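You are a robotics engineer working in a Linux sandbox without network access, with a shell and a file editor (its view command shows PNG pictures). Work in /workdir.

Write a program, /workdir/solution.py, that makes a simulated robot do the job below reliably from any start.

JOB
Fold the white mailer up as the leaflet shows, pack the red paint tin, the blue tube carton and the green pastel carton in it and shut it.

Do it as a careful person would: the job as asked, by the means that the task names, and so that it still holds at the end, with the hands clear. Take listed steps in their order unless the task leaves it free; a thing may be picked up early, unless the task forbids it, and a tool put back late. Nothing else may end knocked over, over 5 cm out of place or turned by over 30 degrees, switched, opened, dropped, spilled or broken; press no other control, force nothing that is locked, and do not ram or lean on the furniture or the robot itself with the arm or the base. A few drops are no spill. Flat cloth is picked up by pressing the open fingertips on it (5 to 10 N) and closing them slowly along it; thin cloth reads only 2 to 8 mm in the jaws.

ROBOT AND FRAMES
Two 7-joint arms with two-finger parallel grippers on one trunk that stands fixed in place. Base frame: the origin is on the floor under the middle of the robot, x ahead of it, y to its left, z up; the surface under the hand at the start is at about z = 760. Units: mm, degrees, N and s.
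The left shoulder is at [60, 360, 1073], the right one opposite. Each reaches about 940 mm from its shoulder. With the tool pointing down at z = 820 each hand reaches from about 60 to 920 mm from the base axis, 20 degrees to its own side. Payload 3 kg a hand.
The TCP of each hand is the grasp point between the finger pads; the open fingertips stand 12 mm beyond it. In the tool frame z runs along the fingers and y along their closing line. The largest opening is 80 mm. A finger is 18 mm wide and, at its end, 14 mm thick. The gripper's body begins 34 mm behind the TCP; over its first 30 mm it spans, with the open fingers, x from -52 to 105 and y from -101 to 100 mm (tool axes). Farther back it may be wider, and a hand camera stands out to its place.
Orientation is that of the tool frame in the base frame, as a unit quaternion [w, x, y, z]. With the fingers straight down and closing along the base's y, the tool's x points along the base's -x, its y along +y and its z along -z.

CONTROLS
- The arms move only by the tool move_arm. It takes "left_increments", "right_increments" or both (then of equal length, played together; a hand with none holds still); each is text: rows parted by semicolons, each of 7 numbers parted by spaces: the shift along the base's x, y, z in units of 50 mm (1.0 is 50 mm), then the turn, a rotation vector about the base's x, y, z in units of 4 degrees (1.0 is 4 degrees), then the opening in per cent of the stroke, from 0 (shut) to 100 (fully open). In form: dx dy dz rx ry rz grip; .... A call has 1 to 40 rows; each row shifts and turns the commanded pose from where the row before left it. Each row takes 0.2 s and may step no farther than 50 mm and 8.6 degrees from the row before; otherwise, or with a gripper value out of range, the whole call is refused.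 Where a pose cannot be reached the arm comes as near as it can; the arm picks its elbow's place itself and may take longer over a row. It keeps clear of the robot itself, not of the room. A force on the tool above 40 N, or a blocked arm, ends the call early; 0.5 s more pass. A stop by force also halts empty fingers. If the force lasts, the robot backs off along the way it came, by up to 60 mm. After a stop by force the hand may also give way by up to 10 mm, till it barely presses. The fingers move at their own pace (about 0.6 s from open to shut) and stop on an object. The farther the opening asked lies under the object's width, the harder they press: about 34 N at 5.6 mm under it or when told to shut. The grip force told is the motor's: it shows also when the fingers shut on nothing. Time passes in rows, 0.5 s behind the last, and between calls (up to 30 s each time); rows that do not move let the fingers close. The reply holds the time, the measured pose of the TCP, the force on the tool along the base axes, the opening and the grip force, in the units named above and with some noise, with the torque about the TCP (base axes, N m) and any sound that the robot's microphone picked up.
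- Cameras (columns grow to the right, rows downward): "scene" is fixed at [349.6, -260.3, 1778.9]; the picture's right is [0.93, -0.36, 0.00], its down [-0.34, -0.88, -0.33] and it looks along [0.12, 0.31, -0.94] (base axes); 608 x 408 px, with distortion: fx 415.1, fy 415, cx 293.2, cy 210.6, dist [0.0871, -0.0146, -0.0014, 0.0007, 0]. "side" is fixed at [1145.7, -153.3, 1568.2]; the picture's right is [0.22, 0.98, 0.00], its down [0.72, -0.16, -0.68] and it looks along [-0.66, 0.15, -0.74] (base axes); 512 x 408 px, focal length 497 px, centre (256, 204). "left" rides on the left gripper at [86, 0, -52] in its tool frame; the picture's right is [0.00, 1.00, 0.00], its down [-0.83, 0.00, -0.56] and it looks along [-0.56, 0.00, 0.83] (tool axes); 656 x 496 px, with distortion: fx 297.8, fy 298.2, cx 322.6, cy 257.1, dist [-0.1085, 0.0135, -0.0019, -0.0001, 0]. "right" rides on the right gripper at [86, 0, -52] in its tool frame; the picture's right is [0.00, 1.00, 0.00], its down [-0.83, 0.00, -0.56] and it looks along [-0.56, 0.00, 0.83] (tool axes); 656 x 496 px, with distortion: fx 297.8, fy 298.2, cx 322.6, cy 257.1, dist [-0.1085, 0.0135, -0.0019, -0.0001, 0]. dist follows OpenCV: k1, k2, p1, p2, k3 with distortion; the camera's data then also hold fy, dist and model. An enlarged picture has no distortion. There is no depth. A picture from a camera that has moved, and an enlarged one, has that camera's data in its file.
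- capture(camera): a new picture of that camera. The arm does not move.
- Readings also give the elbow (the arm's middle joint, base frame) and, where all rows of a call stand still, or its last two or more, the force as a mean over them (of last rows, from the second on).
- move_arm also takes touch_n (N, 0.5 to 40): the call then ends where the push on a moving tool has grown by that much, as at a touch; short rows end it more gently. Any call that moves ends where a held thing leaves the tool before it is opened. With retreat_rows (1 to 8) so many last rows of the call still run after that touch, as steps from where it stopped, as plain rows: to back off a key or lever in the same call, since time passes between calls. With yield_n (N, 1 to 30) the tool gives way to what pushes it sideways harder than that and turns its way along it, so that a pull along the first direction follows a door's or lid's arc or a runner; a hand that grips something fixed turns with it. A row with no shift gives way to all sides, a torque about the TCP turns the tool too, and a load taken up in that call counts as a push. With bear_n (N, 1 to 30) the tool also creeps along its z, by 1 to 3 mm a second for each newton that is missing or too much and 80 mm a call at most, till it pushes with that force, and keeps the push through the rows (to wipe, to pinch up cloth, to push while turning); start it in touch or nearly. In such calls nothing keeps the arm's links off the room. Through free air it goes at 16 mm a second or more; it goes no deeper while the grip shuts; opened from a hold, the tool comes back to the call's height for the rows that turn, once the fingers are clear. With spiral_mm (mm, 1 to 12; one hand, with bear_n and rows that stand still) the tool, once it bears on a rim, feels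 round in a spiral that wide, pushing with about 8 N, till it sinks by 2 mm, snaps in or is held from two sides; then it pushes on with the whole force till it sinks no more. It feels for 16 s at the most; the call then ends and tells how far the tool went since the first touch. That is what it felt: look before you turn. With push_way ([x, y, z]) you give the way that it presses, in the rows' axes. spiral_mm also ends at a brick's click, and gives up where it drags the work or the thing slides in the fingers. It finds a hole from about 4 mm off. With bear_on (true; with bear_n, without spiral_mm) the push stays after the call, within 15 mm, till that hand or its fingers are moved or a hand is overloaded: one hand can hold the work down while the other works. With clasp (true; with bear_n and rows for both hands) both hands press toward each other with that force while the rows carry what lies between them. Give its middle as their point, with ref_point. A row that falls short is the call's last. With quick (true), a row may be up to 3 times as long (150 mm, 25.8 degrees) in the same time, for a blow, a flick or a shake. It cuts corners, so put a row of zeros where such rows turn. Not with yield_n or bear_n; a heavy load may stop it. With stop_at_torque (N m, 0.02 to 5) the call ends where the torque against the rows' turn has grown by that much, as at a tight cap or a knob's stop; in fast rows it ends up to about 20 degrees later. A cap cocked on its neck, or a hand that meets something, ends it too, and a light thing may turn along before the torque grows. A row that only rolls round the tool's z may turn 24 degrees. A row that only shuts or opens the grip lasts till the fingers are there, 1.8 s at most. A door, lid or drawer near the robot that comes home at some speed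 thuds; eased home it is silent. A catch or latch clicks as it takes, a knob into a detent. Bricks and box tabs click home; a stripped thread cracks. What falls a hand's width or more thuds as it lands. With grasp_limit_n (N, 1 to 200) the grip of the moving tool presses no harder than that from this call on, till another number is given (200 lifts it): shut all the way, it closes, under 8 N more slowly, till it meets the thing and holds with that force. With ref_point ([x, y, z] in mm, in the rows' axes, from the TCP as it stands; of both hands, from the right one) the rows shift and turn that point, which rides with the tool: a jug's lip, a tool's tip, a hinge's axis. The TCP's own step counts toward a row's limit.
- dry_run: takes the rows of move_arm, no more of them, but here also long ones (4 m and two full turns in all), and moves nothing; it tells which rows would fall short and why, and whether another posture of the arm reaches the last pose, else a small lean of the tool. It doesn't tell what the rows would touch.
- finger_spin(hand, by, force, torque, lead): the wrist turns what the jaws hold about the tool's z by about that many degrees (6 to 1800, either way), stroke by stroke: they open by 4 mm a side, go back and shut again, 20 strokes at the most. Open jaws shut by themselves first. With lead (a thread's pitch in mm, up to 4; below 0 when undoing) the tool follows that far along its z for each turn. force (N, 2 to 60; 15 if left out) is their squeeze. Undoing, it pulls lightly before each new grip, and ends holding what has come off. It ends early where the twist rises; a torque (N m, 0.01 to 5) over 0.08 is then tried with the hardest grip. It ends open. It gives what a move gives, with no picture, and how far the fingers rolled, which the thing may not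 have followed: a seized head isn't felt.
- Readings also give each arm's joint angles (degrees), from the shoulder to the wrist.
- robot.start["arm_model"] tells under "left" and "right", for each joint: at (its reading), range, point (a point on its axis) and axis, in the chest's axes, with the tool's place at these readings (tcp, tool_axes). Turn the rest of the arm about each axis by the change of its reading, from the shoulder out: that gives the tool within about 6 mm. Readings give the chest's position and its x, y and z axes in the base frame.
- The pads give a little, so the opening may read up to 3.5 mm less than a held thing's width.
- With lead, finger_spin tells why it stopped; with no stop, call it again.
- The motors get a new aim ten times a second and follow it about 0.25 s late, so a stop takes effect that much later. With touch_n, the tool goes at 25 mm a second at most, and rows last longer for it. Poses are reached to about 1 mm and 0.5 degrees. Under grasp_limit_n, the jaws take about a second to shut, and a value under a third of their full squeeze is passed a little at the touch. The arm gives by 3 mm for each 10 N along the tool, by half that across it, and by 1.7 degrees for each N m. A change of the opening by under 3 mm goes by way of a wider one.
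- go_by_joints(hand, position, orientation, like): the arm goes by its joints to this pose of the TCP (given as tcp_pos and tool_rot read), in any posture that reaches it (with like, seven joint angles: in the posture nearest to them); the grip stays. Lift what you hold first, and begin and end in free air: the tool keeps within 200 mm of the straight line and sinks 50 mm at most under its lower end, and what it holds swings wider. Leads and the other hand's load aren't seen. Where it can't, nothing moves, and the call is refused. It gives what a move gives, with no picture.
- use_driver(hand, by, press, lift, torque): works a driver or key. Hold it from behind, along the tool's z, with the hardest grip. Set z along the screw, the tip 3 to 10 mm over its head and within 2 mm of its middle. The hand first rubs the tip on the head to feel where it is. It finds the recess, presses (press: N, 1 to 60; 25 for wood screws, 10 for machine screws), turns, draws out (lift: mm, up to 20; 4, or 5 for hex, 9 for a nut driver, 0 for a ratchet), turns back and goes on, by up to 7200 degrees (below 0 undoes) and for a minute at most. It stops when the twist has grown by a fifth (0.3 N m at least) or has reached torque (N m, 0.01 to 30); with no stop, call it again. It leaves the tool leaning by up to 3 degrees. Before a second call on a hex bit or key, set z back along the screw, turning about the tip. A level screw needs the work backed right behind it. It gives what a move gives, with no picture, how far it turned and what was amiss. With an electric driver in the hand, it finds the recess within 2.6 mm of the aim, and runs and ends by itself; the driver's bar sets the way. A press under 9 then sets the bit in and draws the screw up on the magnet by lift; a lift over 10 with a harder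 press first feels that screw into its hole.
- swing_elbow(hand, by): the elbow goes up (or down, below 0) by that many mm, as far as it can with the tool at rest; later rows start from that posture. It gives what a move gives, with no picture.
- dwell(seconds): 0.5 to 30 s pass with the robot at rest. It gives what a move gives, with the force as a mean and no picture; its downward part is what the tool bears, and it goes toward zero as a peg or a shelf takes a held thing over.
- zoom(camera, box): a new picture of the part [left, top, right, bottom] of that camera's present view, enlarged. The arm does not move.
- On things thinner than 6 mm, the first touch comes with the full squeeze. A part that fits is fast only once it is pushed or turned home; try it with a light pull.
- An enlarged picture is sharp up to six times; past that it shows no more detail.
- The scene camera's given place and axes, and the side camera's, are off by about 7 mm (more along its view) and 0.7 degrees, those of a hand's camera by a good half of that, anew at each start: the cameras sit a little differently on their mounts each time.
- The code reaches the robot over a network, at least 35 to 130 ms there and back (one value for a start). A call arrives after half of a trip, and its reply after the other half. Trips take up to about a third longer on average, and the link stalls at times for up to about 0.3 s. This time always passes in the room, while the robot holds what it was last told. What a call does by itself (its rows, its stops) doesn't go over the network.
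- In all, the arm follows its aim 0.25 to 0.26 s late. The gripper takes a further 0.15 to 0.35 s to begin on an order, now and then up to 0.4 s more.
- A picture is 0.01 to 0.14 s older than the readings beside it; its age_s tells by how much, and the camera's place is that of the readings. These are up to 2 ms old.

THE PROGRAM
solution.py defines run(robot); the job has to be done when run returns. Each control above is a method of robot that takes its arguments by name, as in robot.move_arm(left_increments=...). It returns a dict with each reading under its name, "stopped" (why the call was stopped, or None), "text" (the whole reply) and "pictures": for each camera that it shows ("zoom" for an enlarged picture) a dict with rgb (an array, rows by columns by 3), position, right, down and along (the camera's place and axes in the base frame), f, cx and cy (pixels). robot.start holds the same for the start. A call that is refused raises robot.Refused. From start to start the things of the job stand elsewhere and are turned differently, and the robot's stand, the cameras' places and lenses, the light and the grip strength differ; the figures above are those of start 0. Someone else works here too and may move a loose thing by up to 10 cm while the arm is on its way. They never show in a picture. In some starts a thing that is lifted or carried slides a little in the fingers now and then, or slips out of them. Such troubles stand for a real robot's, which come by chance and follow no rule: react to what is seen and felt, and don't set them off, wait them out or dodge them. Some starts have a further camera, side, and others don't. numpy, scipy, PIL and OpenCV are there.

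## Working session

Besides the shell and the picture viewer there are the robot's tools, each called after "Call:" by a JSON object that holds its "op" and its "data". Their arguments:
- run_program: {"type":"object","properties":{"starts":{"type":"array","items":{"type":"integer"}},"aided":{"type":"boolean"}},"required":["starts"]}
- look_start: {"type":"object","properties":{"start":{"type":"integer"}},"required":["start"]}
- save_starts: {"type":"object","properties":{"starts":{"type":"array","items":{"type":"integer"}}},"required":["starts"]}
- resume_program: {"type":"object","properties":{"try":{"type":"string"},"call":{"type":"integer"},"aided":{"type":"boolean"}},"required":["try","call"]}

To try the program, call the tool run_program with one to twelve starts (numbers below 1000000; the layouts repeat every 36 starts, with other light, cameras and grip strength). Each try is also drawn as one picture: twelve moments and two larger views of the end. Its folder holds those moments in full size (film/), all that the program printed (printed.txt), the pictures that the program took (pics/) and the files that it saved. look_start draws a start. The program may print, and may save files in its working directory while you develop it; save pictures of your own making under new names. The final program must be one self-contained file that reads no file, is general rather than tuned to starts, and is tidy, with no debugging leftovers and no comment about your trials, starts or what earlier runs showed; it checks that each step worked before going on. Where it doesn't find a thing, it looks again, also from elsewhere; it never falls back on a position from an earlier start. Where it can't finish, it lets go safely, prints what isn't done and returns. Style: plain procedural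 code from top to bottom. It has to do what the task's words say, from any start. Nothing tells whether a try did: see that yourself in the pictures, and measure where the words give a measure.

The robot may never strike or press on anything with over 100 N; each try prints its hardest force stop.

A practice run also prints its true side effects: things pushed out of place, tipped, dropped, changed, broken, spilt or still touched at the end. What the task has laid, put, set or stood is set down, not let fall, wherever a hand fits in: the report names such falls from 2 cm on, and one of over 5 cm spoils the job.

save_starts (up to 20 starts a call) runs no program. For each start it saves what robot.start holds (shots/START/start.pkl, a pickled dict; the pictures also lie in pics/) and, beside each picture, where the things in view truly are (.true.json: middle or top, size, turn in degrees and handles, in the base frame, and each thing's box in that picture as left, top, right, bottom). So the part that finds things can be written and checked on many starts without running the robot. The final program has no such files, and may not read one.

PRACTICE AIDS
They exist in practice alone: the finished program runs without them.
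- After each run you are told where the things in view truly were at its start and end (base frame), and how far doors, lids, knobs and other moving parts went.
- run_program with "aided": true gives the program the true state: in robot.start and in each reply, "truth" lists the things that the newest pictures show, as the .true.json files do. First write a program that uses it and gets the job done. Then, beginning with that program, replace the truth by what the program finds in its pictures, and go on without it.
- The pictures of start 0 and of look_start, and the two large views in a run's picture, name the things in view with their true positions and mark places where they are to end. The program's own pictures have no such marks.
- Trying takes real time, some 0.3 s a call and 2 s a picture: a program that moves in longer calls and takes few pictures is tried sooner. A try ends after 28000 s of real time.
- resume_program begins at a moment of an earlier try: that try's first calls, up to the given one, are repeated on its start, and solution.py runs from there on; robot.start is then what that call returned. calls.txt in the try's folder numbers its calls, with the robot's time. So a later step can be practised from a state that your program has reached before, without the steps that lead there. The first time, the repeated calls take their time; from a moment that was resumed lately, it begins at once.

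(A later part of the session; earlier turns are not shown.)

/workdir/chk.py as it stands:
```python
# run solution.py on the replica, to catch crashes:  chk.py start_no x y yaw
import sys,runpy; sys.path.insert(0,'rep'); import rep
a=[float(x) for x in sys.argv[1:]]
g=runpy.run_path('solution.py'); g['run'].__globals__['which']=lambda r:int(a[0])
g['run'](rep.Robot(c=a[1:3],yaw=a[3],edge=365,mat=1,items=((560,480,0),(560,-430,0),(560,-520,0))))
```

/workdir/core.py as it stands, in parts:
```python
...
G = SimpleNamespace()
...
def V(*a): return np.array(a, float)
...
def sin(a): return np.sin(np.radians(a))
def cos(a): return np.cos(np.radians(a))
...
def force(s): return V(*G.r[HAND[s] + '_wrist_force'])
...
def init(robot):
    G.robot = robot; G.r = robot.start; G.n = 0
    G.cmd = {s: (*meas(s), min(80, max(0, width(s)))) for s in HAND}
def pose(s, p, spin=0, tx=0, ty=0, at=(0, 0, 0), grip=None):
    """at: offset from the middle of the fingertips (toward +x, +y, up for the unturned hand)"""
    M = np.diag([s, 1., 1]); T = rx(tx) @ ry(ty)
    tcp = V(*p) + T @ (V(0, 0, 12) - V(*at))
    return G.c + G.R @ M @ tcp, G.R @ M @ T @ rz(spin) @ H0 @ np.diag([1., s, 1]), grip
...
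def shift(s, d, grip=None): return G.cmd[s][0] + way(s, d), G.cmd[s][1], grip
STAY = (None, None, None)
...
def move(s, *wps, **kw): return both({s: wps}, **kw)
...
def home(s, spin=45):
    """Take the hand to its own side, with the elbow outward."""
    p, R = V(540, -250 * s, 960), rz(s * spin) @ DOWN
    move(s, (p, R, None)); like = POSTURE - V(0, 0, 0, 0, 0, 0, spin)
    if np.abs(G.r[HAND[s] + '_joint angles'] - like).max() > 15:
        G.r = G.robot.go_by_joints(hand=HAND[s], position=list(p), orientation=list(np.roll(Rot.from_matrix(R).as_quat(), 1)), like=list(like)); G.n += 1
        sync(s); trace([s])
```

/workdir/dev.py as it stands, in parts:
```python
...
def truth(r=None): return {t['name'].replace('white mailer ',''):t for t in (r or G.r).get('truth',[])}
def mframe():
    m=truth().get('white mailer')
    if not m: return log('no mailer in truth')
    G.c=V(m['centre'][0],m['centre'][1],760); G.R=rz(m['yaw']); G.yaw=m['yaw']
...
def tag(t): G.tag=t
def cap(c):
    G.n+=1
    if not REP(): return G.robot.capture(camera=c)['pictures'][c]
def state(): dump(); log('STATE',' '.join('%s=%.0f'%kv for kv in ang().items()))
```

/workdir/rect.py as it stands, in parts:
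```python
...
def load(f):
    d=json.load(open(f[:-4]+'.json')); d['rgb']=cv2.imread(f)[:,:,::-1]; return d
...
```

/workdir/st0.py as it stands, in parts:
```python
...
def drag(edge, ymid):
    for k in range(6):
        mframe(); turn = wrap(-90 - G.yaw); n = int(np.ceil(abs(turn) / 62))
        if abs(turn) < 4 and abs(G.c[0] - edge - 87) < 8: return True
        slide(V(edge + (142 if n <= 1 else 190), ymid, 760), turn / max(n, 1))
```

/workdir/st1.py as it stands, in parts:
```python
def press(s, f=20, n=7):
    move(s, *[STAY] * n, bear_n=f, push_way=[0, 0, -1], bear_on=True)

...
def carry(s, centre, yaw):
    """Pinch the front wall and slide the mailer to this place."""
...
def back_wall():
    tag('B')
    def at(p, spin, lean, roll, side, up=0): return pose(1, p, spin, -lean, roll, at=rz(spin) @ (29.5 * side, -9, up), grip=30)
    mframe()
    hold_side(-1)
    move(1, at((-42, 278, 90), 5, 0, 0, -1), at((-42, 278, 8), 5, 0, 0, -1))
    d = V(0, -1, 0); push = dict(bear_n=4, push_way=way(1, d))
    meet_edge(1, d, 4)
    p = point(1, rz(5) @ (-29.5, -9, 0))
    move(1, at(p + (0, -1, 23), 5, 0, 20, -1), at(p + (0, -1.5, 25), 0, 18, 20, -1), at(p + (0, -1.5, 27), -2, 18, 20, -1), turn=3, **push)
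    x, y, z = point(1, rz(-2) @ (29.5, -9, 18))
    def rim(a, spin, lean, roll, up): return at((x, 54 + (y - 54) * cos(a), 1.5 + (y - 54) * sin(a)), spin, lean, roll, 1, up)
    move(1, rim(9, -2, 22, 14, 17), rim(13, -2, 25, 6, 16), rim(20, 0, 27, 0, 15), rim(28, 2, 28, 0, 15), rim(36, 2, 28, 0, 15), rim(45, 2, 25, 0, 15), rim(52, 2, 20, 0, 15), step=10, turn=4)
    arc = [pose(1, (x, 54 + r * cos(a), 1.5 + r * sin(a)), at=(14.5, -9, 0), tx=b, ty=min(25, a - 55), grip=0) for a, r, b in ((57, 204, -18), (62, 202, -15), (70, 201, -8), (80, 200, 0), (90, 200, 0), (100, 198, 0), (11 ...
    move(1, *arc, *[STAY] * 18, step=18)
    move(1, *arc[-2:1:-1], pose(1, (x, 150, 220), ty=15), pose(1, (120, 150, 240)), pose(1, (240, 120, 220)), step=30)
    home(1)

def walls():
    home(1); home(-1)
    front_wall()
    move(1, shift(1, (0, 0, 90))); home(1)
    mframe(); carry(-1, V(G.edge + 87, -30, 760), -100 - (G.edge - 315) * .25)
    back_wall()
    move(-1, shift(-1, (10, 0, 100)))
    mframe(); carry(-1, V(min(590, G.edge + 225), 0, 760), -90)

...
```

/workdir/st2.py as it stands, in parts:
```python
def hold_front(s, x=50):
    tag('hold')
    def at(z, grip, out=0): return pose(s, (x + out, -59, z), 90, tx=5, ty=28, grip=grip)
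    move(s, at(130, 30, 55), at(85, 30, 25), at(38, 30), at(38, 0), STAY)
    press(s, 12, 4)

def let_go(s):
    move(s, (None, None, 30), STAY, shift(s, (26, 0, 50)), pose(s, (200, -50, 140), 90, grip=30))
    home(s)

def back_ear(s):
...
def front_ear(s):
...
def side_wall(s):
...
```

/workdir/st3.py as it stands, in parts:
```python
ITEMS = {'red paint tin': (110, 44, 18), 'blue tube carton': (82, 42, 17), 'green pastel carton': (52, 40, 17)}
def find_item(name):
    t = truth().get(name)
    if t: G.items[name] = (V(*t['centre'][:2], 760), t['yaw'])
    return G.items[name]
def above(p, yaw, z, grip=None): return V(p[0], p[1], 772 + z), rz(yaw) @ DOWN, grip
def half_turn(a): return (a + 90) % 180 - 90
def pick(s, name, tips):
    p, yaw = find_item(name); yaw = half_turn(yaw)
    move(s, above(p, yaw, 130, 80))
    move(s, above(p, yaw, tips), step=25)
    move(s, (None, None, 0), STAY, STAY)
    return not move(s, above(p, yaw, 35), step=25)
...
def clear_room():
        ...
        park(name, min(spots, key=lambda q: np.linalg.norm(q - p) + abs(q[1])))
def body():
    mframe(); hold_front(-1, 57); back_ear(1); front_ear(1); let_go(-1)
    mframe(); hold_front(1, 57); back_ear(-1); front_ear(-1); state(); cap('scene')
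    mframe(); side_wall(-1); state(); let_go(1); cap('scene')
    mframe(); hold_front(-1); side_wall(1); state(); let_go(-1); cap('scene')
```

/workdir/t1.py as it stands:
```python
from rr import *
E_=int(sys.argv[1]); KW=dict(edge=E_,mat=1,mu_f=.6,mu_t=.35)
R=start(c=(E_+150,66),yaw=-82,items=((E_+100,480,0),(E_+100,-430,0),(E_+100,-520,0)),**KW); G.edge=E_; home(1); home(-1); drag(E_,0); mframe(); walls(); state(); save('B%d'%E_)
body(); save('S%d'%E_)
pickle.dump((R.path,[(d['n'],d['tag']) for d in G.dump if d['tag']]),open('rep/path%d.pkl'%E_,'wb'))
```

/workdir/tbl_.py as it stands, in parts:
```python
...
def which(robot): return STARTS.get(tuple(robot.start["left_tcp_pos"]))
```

```bash
cd /workdir && python3 - <<'E'
s=open('st1.py').read()
s=s.replace('''def press(s, f=20, n=7):
    move(s, *[STAY] * n, bear_n=f, push_way=[0, 0, -1], bear_on=True)''','''def press(s, f):
    """Bear down with this force until the hand next moves."""
    for n in (5, f, f, f):
        if not move(s, *[STAY] * 4, bear_n=n, push_way=[0, 0, -1], bear_on=True) and n == f and force(s)[2] > .7 * f: return True''')
s=s.replace("arc = [pose(1, (x, 54 + r * cos(a), 1.5 + r * sin(a)), at=(14.5, -9, 0), tx=b, ty=min(25, a - 55), grip=0) for a, r, b in",
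 "arc = [pose(1, (x, 54 + r * cos(a), 1.5 + r * sin(a)), np.clip(a - 80, 0, 45), b, min(20, a - 55), (14.5, -9, 0), 0) for a, r, b in")
s=s.replace("    move(1, shift(1, (0, 0, 90))); home(1)\n","    move(1, shift(1, (0, 0, 90))); home(1); home(-1)\n")
s=s.replace("    mframe(); carry(-1, V(min(590, G.edge + 225), 0, 760), -90)","    home(-1); mframe(); carry(-1, V(min(590, G.edge + 225), 0, 760), -90); home(-1)")
s=s.replace("    move(-1, shift(-1, (10, 0, 100)))\n","    move(-1, shift(-1, (10, 0, 100)))\n")
s=s.replace("*[STAY] * 18, step=18)","*[STAY] * 25, step=18)")
open('st1.py','w').write(s)
s=open('st2.py').read()
s=s.replace("    press(s, 12, 4)","    press(s, 12)")
open('st2.py','w').write(s)
s=open('st3.py').read()
s=s.replace('''    p, yaw = find_item(name); yaw = half_turn(yaw)
    move(s, above(p, yaw, 130, 80))
''','''    for k in range(2):
        p, yaw = find_item(name); yaw = half_turn(yaw - 20 * s) + 20 * s
        move(s, above(p, yaw, 130, 80))
''')
s=s[:s.index("def body():")]+'''def body():
    mframe(); hold_front(-1, 57); back_ear(1); front_ear(1); let_go(-1)
    mframe(); hold_front(1, 57); back_ear(-1); front_ear(-1); state(); G.quiet=False
    mframe(); side_wall(-1); state(); let_go(1); cap('scene'); G.quiet=True
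    mframe(); hold_front(-1); side_wall(1); state(); cap('scene')
'''
open('st3.py','w').write(s)
E
cat > e8.py <<'E'
EDGE={1:315,3:415,12:372,13:465,27:424,0:365,8:465,20:365}
def begin(robot):
    init(robot); k=which(robot); G.edge=EDGE[k%36]; G.items={}
    for n in ITEMS:
        if n in truth(): find_item(n)
        else: G.items[n]=LAY[k%36][n]
    mframe(); G.quiet=True; home(1); home(-1); clear_room(); home(1); home(-1); drag(G.edge,0); mframe(); walls(); state(); body()
def run(robot):
    begin(robot); G.quiet=False; tag('lidback'); s=1
    def at(a): return pose(s,(20,54+140*sin(a)-1.5*cos(a),60+140*cos(a)+1.5*sin(a)),ty=15,at=(-14.5,9,0),grip=0)
    move(s,pose(s,(200,0,230),ty=15,grip=0),at(-15))
    for a in (10,30,50,70,85): 
        if move(s,at(a),step=10,touch_n=6): break
    move(s,at(60),at(30),at(0),at(-15)); state(); cap('scene'); cap('right'); cap('left')
E
python3 - <<'E'
import pickle,json,glob
L={}
for k in range(36):
    L[k]={}
    for f in glob.glob('/workdir/shots/%d/pics/*.true.json'%k):
        T=json.load(open(f))
        for t in (T if isinstance(T,list) else T['things']):
            if t['name'] in ('red paint tin','blue tube carton','green pastel carton'): L[k][t['name']]=(t['centre'][:2],t['yaw'])
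print([k for k in L if len(L[k])<3])
s=open('/workdir/tbl_.py').read()
if 'LAY=' not in s: open('/workdir/tbl_.py','a').write('\nLAY={k:{n:(V(*p,760),y) for n,(p,y) in v.items()} for k,v in %r.items()}\n'%L)
E
./mk.sh e8.py && python3 chk.py 0 513 66 -82 | sed 's/[lr]:\(pad\|fin\)[^ ]*//g' | tail -14 | cut -c1-150; for e in 315 465; do python3 t1.py $e > v/t1_$e.txt & done; wait;  python3 a4.py 315 465 | cut -c1-72 | grep -v == | awk '{print $1,$2,$3,$(NF-3),$(NF-2),$(NF-1),$NF}' | head -0; cat v/t1_315.txt v/t1_465.txt | grep -o '^#[0-9]*\|[wlr]:\(near\|lim\|miss\)>[^ ]*' | awk '/^#/{n=$0;next}{split($0,a,":"); if(a[3]>25||$0!~/near/) printf "%s %s; ",n,$0}'
```

```text
[]
#85 t212  (0 0 0)0/0 |  | r(249.7 -42.6 187.6) F(-0.0 -0.0 0.0)
#87 t215 hold (0 0 0)0/0 | lbe=99 liw=63 low=57 lwt=54 | l(59.8 -59.4 66.9) F(-0.8 1.2 5.6) w30.2 STOP  
#91 t221 side (-2 -2 6)0/7 | lbe=108 liw=66 low=59 lwt=52 | r(231.5 -6.6 0.0) F(0.0 -0.0 0.1) STOP touch 
#99 t242  (-43 14 1)14/1 | bw=82 fw=74 lbe=84 liw=51 low=48 lwt=47 rbe=101 rfe=101 riw=18 row=91 rwt=66 | r(66.8 -8.4 65.1) F(2.6 0.2 5.3) STOP       
#100 t243  (-43 14 2)14/2 | bw=80 rbe=88 rfe=89 riw=14 row=85 rwt=76 | r(67.7 -7.4 64.3) F(-0.1 0.4 4.4) w36.0 STOP   w:near>w6-hb:20
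STATE bw=80 fw=73 lbe=84 lfe=86 liw=51 llw=-0 low=48 lwt=47 lid=-0 rbe=84 rfe=86 riw=4 rlw=-0 row=49 rwt=46 tf=-0
#107 t256 lidback (-42 14 1)14/1 | rbe=84 rfe=86 riw=4 row=49 rwt=46 | r(34.3 7.3 191.2) F(0.0 0.0 0.0) w:near>w6-hb:18 w:near>blk-hb:3
#108 t259  (-42 14 1)14/1 |  | r(34.0 67.8 194.4) F(0.0 0.0 0.0)
#109 t261  (-42 14 1)14/1 |  | r(34.0 113.7 178.3) F(0.0 0.0 0.0)
#110 t264  (-42 14 1)14/1 |  | r(34.0 151.2 147.4) F(0.0 0.0 0.0)
#111 t266  (-42 14 1)14/1 |  | r(34.0 176.0 105.6) F(0.0 0.0 0.0)
#112 t268  (-42 14 1)14/1 |  | r(34.0 184.3 70.0) F(0.0 0.0 0.0)
#113 t270  (-42 14 1)14/1 |  | r(34.0 7.7 191.1) F(0.0 0.0 -0.0)
STATE bw=80 fw=73 lbe=84 lfe=86 liw=51 llw=-0 low=48 lwt=47 lid=-0 rbe=84 rfe=86 riw=4 rlw=-0 row=49 rwt=46 tf=-0
#12 l:lim>j4:2; #12 l:lim>j3:1; #13 l:lim>j3:1; #14 l:lim>j3:1; #15 l:lim>j3:1; #16 l:lim>j3:1; #17 w:near>w6-hb:30; #18 w:near>w6-hb:26; #77 w:near>hb-w6:27; #17 w:near>w6-hb:30; #18 w:near>w6-hb:26; #74 l:lim>j2:2; #75 l:lim>j2:1; #76 w:near>hb-w6:27; 
```

Call:
{"op": "run_program", "data": {"starts": [1,0,8], "aided": true}}

```text
start 1: the program ran to its end; ended at 371 s after 161 calls; force stops 5, the hardest at 48 N; side effects: gift mailer left inner is still touched; picture: runs/027_start1/film.png
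truly, at the start (base frame, mm): white mailer middle [452.0, 85.0, 762.0], turned -53.0 degrees; red paint tin middle [479.0, 394.0, 769.0], turned 157.0 degrees; white mailer inside top [455.0, 87.0, 764.0], turned -53.0 degrees; blue tube carton middle [404.0, -209.0, 768.0], turned -29.0 degrees; green pastel carton middle [550.0, -384.0, 768.0], turned 176.0 degrees; watercolour set lid middle [734.0, -325.0, 779.0], turned to -0.0 degrees (shut 0.0, open 184.0); pocket watercolour set middle [735.0, -325.0, 768.0], turned -86.0 degrees; white mailer lid middle [584.0, 185.0, 763.0], turned to -0.0 degrees (shut 90.0, open 0.0); white mailer left lid wing middle [525.0, 264.0, 763.0], turned to -0.0 degrees (shut 90.0, open 0.0); white mailer tuck flap middle [647.0, 232.0, 764.0], turned to -0.0 degrees (shut 90.0, open 0.0); white mailer back wall middle [519.0, 135.0, 763.0], turned to 0.0 degrees (shut 90.0, open 0.0); white mailer right inner wall middle [562.0, -61.0, 763.0], turned to 0.0 degrees (shut 90.0, open 0.0); white mailer left back ear middle [452.0, 221.0, 762.0], turned to 0.0 degrees (shut 90.0, open 0.0); white mailer right lid wing middle [644.0, 106.0, 764.0], turned to 0.0 degrees (shut 90.0, open 0.0); white mailer right wall top middle [543.0, -36.0, 763.0], turned to 0.0 degrees (shut 90.0, open 0.0); empty half pan middle [695.0, -435.0, 767.0], turned -108.0 degrees
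truly, at the end (base frame, mm): white mailer middle [434.0, 64.0, 762.0], turned -99.0 degrees; red paint tin middle [482.0, 401.0, 769.0], turned 180.0 degrees; white mailer inside top [438.0, 64.0, 763.0], turned -99.0 degrees; blue tube carton middle [396.0, -402.0, 768.0], turned 0.0 degrees; green pastel carton middle [547.0, -402.0, 768.0], turned 180.0 degrees; white mailer front wall middle [353.0, 78.0, 767.0], turned to 11.4 degrees (shut 90.0, open 0.0); white mailer left inner wall middle [447.0, 140.0, 820.0], turned to 84.6 degrees (shut 90.0, open 0.0); white mailer left outer wall middle [450.0, 161.0, 790.0], turned to 71.8 degrees (shut 90.0, open 0.0); white mailer left front ear middle [371.0, 185.0, 767.0], turned to 1.0 degrees (shut 90.0, open 0.0); white mailer left back ear middle [483.0, 124.0, 789.0], turned to 139.2 degrees (shut 90.0, open 0.0); white mailer left wall top middle [451.0, 169.0, 821.0], turned to 32.4 degrees (shut 90.0, open 0.0); white mailer back wall middle [487.0, 56.0, 791.0], turned to 90.6 degrees (shut 90.0, open 0.0); white mailer right lid wing middle [506.0, -47.0, 860.0], turned to -1.2 degrees (shut 90.0, open 0.0); white mailer right front ear middle [336.0, -30.0, 767.0], turned to 0.1 degrees (shut 90.0, open 0.0); white mailer right back ear middle [451.0, -34.0, 789.0], turned to 66.6 degrees (shut 90.0, open 0.0); white mailer right outer wall middle [415.0, -52.0, 762.0], turned to 0.0 degrees (shut 90.0, open 0.0)
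truly, parts that move: watercolour set lid turns from 0 (shut) to 184 (open) degrees: -0 at the start, -0 to -0 on the way, -0 at the end; white mailer lid turns from 90 (shut) to 0 (open) degrees: -0 at the start, -83 to 14.9 on the way, -83 at the end; white mailer left lid wing turns from 90 (shut) to 0 (open) degrees: -0 at the start, -0.6 to 0.4 on the way, 0.2 at the end; white mailer tuck flap turns from 90 (shut) to 0 (open) degrees: -0 at the start, -2.8 to 4.6 on the way, -2.7 at the end; white mailer back wall turns from 90 (shut) to 0 (open) degrees: 0 at the start, -2.1 to 92.4 on the way, 90.6 at the end; white mailer right inner wall turns from 90 (shut) to 0 (open) degrees: 0 at the start, 0 to 1.6 on the way, 0.9 at the end; white mailer left back ear turns from 90 (shut) to 0 (open) degrees: 0 at the start, -1.5 to 153.9 on the way, 139.2 at the end; white mailer right lid wing turns from 90 (shut) to 0 (open) degrees: 0 at the start, -3.1 to 0.2 on the way, -1.2 at the end

start 0: the program ran to its end; ended at 344 s after 143 calls; force stops 1, the hardest at 46 N; side effects: gift mailer front is still touched; picture: runs/027_start0/film.png
truly, at the start (base frame, mm): white mailer middle [513.0, 66.0, 762.0], turned -82.0 degrees; red paint tin middle [487.0, 376.0, 769.0], turned -70.0 degrees; white mailer inside top [517.0, 67.0, 764.0], turned -82.0 degrees; blue tube carton middle [555.0, -341.0, 768.0], turned -64.0 degrees; green pastel carton middle [587.0, -187.0, 768.0], turned -100.0 degrees; white mailer right inner wall middle [539.0, -115.0, 763.0], turned to -0.0 degrees (shut 90.0, open 0.0); white mailer right wall top middle [535.0, -83.0, 763.0], turned to -0.0 degrees (shut 90.0, open 0.0); white mailer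 left inner wall middle [487.0, 247.0, 762.0], turned to -0.0 degrees (shut 90.0, open 0.0); white mailer left wall top middle [492.0, 216.0, 762.0], turned to -0.0 degrees (shut 90.0, open 0.0); white mailer left back ear middle [579.0, 185.0, 763.0], turned to 0.0 degrees (shut 90.0, open 0.0); white mailer left outer wall middle [497.0, 183.0, 762.0], turned to -0.0 degrees (shut 90.0, open 0.0); white mailer right outer wall middle [530.0, -51.0, 763.0], turned to -0.0 degrees (shut 90.0, open 0.0); white mailer right back ear middle [610.0, -30.0, 763.0], turned to -0.0 degrees (shut 90.0, open 0.0); white mailer right front ear middle [447.0, -53.0, 762.0], turned to -0.0 degrees (shut 90.0, open 0.0); white mailer left lid wing middle [664.0, 187.0, 764.0], turned to 0.0 degrees (shut 90.0, open 0.0); white mailer left front ear middle [417.0, 162.0, 762.0], turned to 0.0 degrees (shut 90.0, open 0.0)
truly, at the end (base frame, mm): white mailer middle [593.0, 16.0, 762.0], turned -91.0 degrees; red paint tin middle [474.0, 400.0, 769.0], turned 0.0 degrees; white mailer inside top [597.0, 16.0, 763.0], turned -91.0 degrees; blue tube carton middle [565.0, -400.0, 768.0], turned 0.0 degrees; green pastel carton middle [446.0, -401.0, 768.0], turned -180.0 degrees; white mailer front wall middle [532.0, 17.0, 790.0], turned to 76.1 degrees (shut 90.0, open 0.0); white mailer left front ear middle [557.0, 105.0, 794.0], turned to 82.4 degrees (shut 90.0, open 0.0); white mailer left inner wall middle [595.0, 120.0, 830.0], turned to 64.5 degrees (shut 90.0, open 0.0); white mailer left outer wall middle [595.0, 124.0, 784.0], turned to 49.7 degrees (shut 90.0, open 0.0); white mailer left wall top middle [595.0, 143.0, 810.0], turned to 29.9 degrees (shut 90.0,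 open 0.0); white mailer right front ear middle [554.0, -72.0, 794.0], turned to 80.6 degrees (shut 90.0, open 0.0); white mailer left back ear middle [653.0, 103.0, 798.0], turned to 84.2 degrees (shut 90.0, open 0.0); white mailer right inner wall middle [592.0, -86.0, 831.0], turned to 66.3 degrees (shut 90.0, open 0.0); white mailer back wall middle [669.0, 15.0, 782.0], turned to 43.1 degrees (shut 90.0, open 0.0); white mailer right outer wall middle [592.0, -90.0, 785.0], turned to 51.9 degrees (shut 90.0, open 0.0); white mailer right wall top middle [592.0, -109.0, 811.0], turned to 27.9 degrees (shut 90.0, open 0.0)
truly, parts that move: white mailer right inner wall turns from 90 (shut) to 0 (open) degrees: -0 at the start, -0 to 115 on the way, 66.3 at the end; white mailer right wall top turns from 90 (shut) to 0 (open) degrees: -0 at the start, -0.1 to 40.8 on the way, 27.9 at the end; white mailer left inner wall turns from 90 (shut) to 0 (open) degrees: -0 at the start, -0 to 113.3 on the way, 64.5 at the end; white mailer left wall top turns from 90 (shut) to 0 (open) degrees: -0 at the start, -0.6 to 51.6 on the way, 29.9 at the end; white mailer left back ear turns from 90 (shut) to 0 (open) degrees: 0 at the start, -2.1 to 146.4 on the way, 84.2 at the end; white mailer left outer wall turns from 90 (shut) to 0 (open) degrees: -0 at the start, -1 to 90.9 on the way, 49.7 at the end; white mailer right outer wall turns from 90 (shut) to 0 (open) degrees: -0 at the start, -0.6 to 95.2 on the way, 51.9 at the end; white mailer right back ear turns from 90 (shut) to 0 (open) degrees: -0 at the start, -1.3 to 144.8 on the way, 78.3 at the end

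start 8: the program ran to its end; ended at 349 s after 137 calls; force stops 3, the hardest at 46 N; side effects: gift mailer front is still touched; gift mailer left inner is still touched; picture: runs/027_start8/film.png
truly, at the start (base frame, mm): white mailer middle [648.0, -182.0, 763.0], turned -30.0 degrees; red paint tin middle [651.0, 191.0, 769.0], turned -37.0 degrees; white mailer inside top [650.0, -178.0, 764.0], turned -30.0 degrees; blue tube carton middle [531.0, -389.0, 768.0], turned -176.0 degrees; green pastel carton middle [672.0, -416.0, 768.0], turned 103.0 degrees; white mailer left inner wall middle [489.0, -90.0, 762.0], turned to 0.0 degrees (shut 90.0, open 0.0); white mailer front wall middle [606.0, -254.0, 762.0], turned to 0.0 degrees (shut 90.0, open 0.0); white mailer left front ear middle [513.0, -199.0, 762.0], turned to 0.2 degrees (shut 90.0, open 0.0); white mailer left wall top middle [517.0, -106.0, 762.0], turned to 0.0 degrees (shut 90.0, open 0.0); white mailer left back ear middle [595.0, -56.0, 762.0], turned to 0.0 degrees (shut 90.0, open 0.0); white mailer left outer wall middle [545.0, -123.0, 762.0], turned to 0.2 degrees (shut 90.0, open 0.0); white mailer right front ear middle [701.0, -307.0, 763.0], turned to -0.0 degrees (shut 90.0, open 0.0); white mailer left lid wing middle [645.0, 11.0, 763.0], turned to -0.0 degrees (shut 90.0, open 0.0); white mailer right outer wall middle [750.0, -240.0, 763.0], turned to 0.0 degrees (shut 90.0, open 0.0); white mailer right wall top middle [778.0, -257.0, 764.0], turned to -0.0 degrees (shut 90.0, open 0.0); white mailer back wall middle [689.0, -109.0, 763.0], turned to -0.0 degrees (shut 90.0, open 0.0)
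truly, at the end (base frame, mm): white mailer middle [595.0, 51.0, 765.0], turned -88.0 degrees; red paint tin middle [658.0, 279.0, 769.0], turned -36.0 degrees; white mailer inside top [599.0, 52.0, 767.0], turned -88.0 degrees; blue tube carton middle [545.0, -399.0, 768.0], turned 180.0 degrees; green pastel carton middle [672.0, -416.0, 768.0], turned 103.0 degrees; white mailer front wall middle [537.0, 51.0, 794.0], turned to 82.9 degrees (shut 90.0, open 0.0); white mailer right front ear middle [563.0, -38.0, 800.0], turned to 77.2 degrees (shut 90.0, open 0.0); white mailer left front ear middle [558.0, 139.0, 792.0], turned to 82.9 degrees (shut 90.0, open 0.0); white mailer right lid wing middle [681.0, -40.0, 877.0], turned to 0.1 degrees (shut 90.0, open 0.0); white mailer left inner wall middle [592.0, 160.0, 830.0], turned to 63.4 degrees (shut 90.0, open 0.0); white mailer back wall middle [657.0, 54.0, 793.0], turned to 73.2 degrees (shut 90.0, open 0.0); white mailer left outer wall middle [592.0, 160.0, 783.0], turned to 48.5 degrees (shut 90.0, open 0.0); white mailer left back ear middle [632.0, 141.0, 795.0], turned to 83.8 degrees (shut 90.0, open 0.0); white mailer right back ear middle [637.0, -36.0, 802.0], turned to 78.3 degrees (shut 90.0, open 0.0); white mailer tuck flap middle [697.0, 62.0, 948.0], turned to 1.2 degrees (shut 90.0, open 0.0); white mailer left wall top middle [591.0, 181.0, 808.0], turned to 29.2 degrees (shut 90.0, open 0.0)
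truly, parts that move: white mailer left inner wall turns from 90 (shut) to 0 (open) degrees: 0 at the start, 0 to 113.3 on the way, 63.4 at the end; white mailer front wall turns from 90 (shut) to 0 (open) degrees: 0 at the start, 0 to 139.1 on the way, 82.9 at the end; white mailer left front ear turns from 90 (shut) to 0 (open) degrees: 0.2 at the start, -8.8 to 152.7 on the way, 82.9 at the end; white mailer left wall top turns from 90 (shut) to 0 (open) degrees: 0 at the start, -0.6 to 51.5 on the way, 29.2 at the end; white mailer left back ear turns from 90 (shut) to 0 (open) degrees: 0 at the start, -2.4 to 147.3 on the way, 83.8 at the end; white mailer left outer wall turns from 90 (shut) to 0 (open) degrees: 0.2 at the start, -0.9 to 90.8 on the way, 48.5 at the end; white mailer right front ear turns from 90 (shut) to 0 (open) degrees: -0 at the start, -8.8 to 151.5 on the way, 77.2 at the end; white mailer left lid wing turns from 90 (shut) to 0 (open) degrees: -0 at the start, -0.8 to 1 on the way, 0.9 at the end
```

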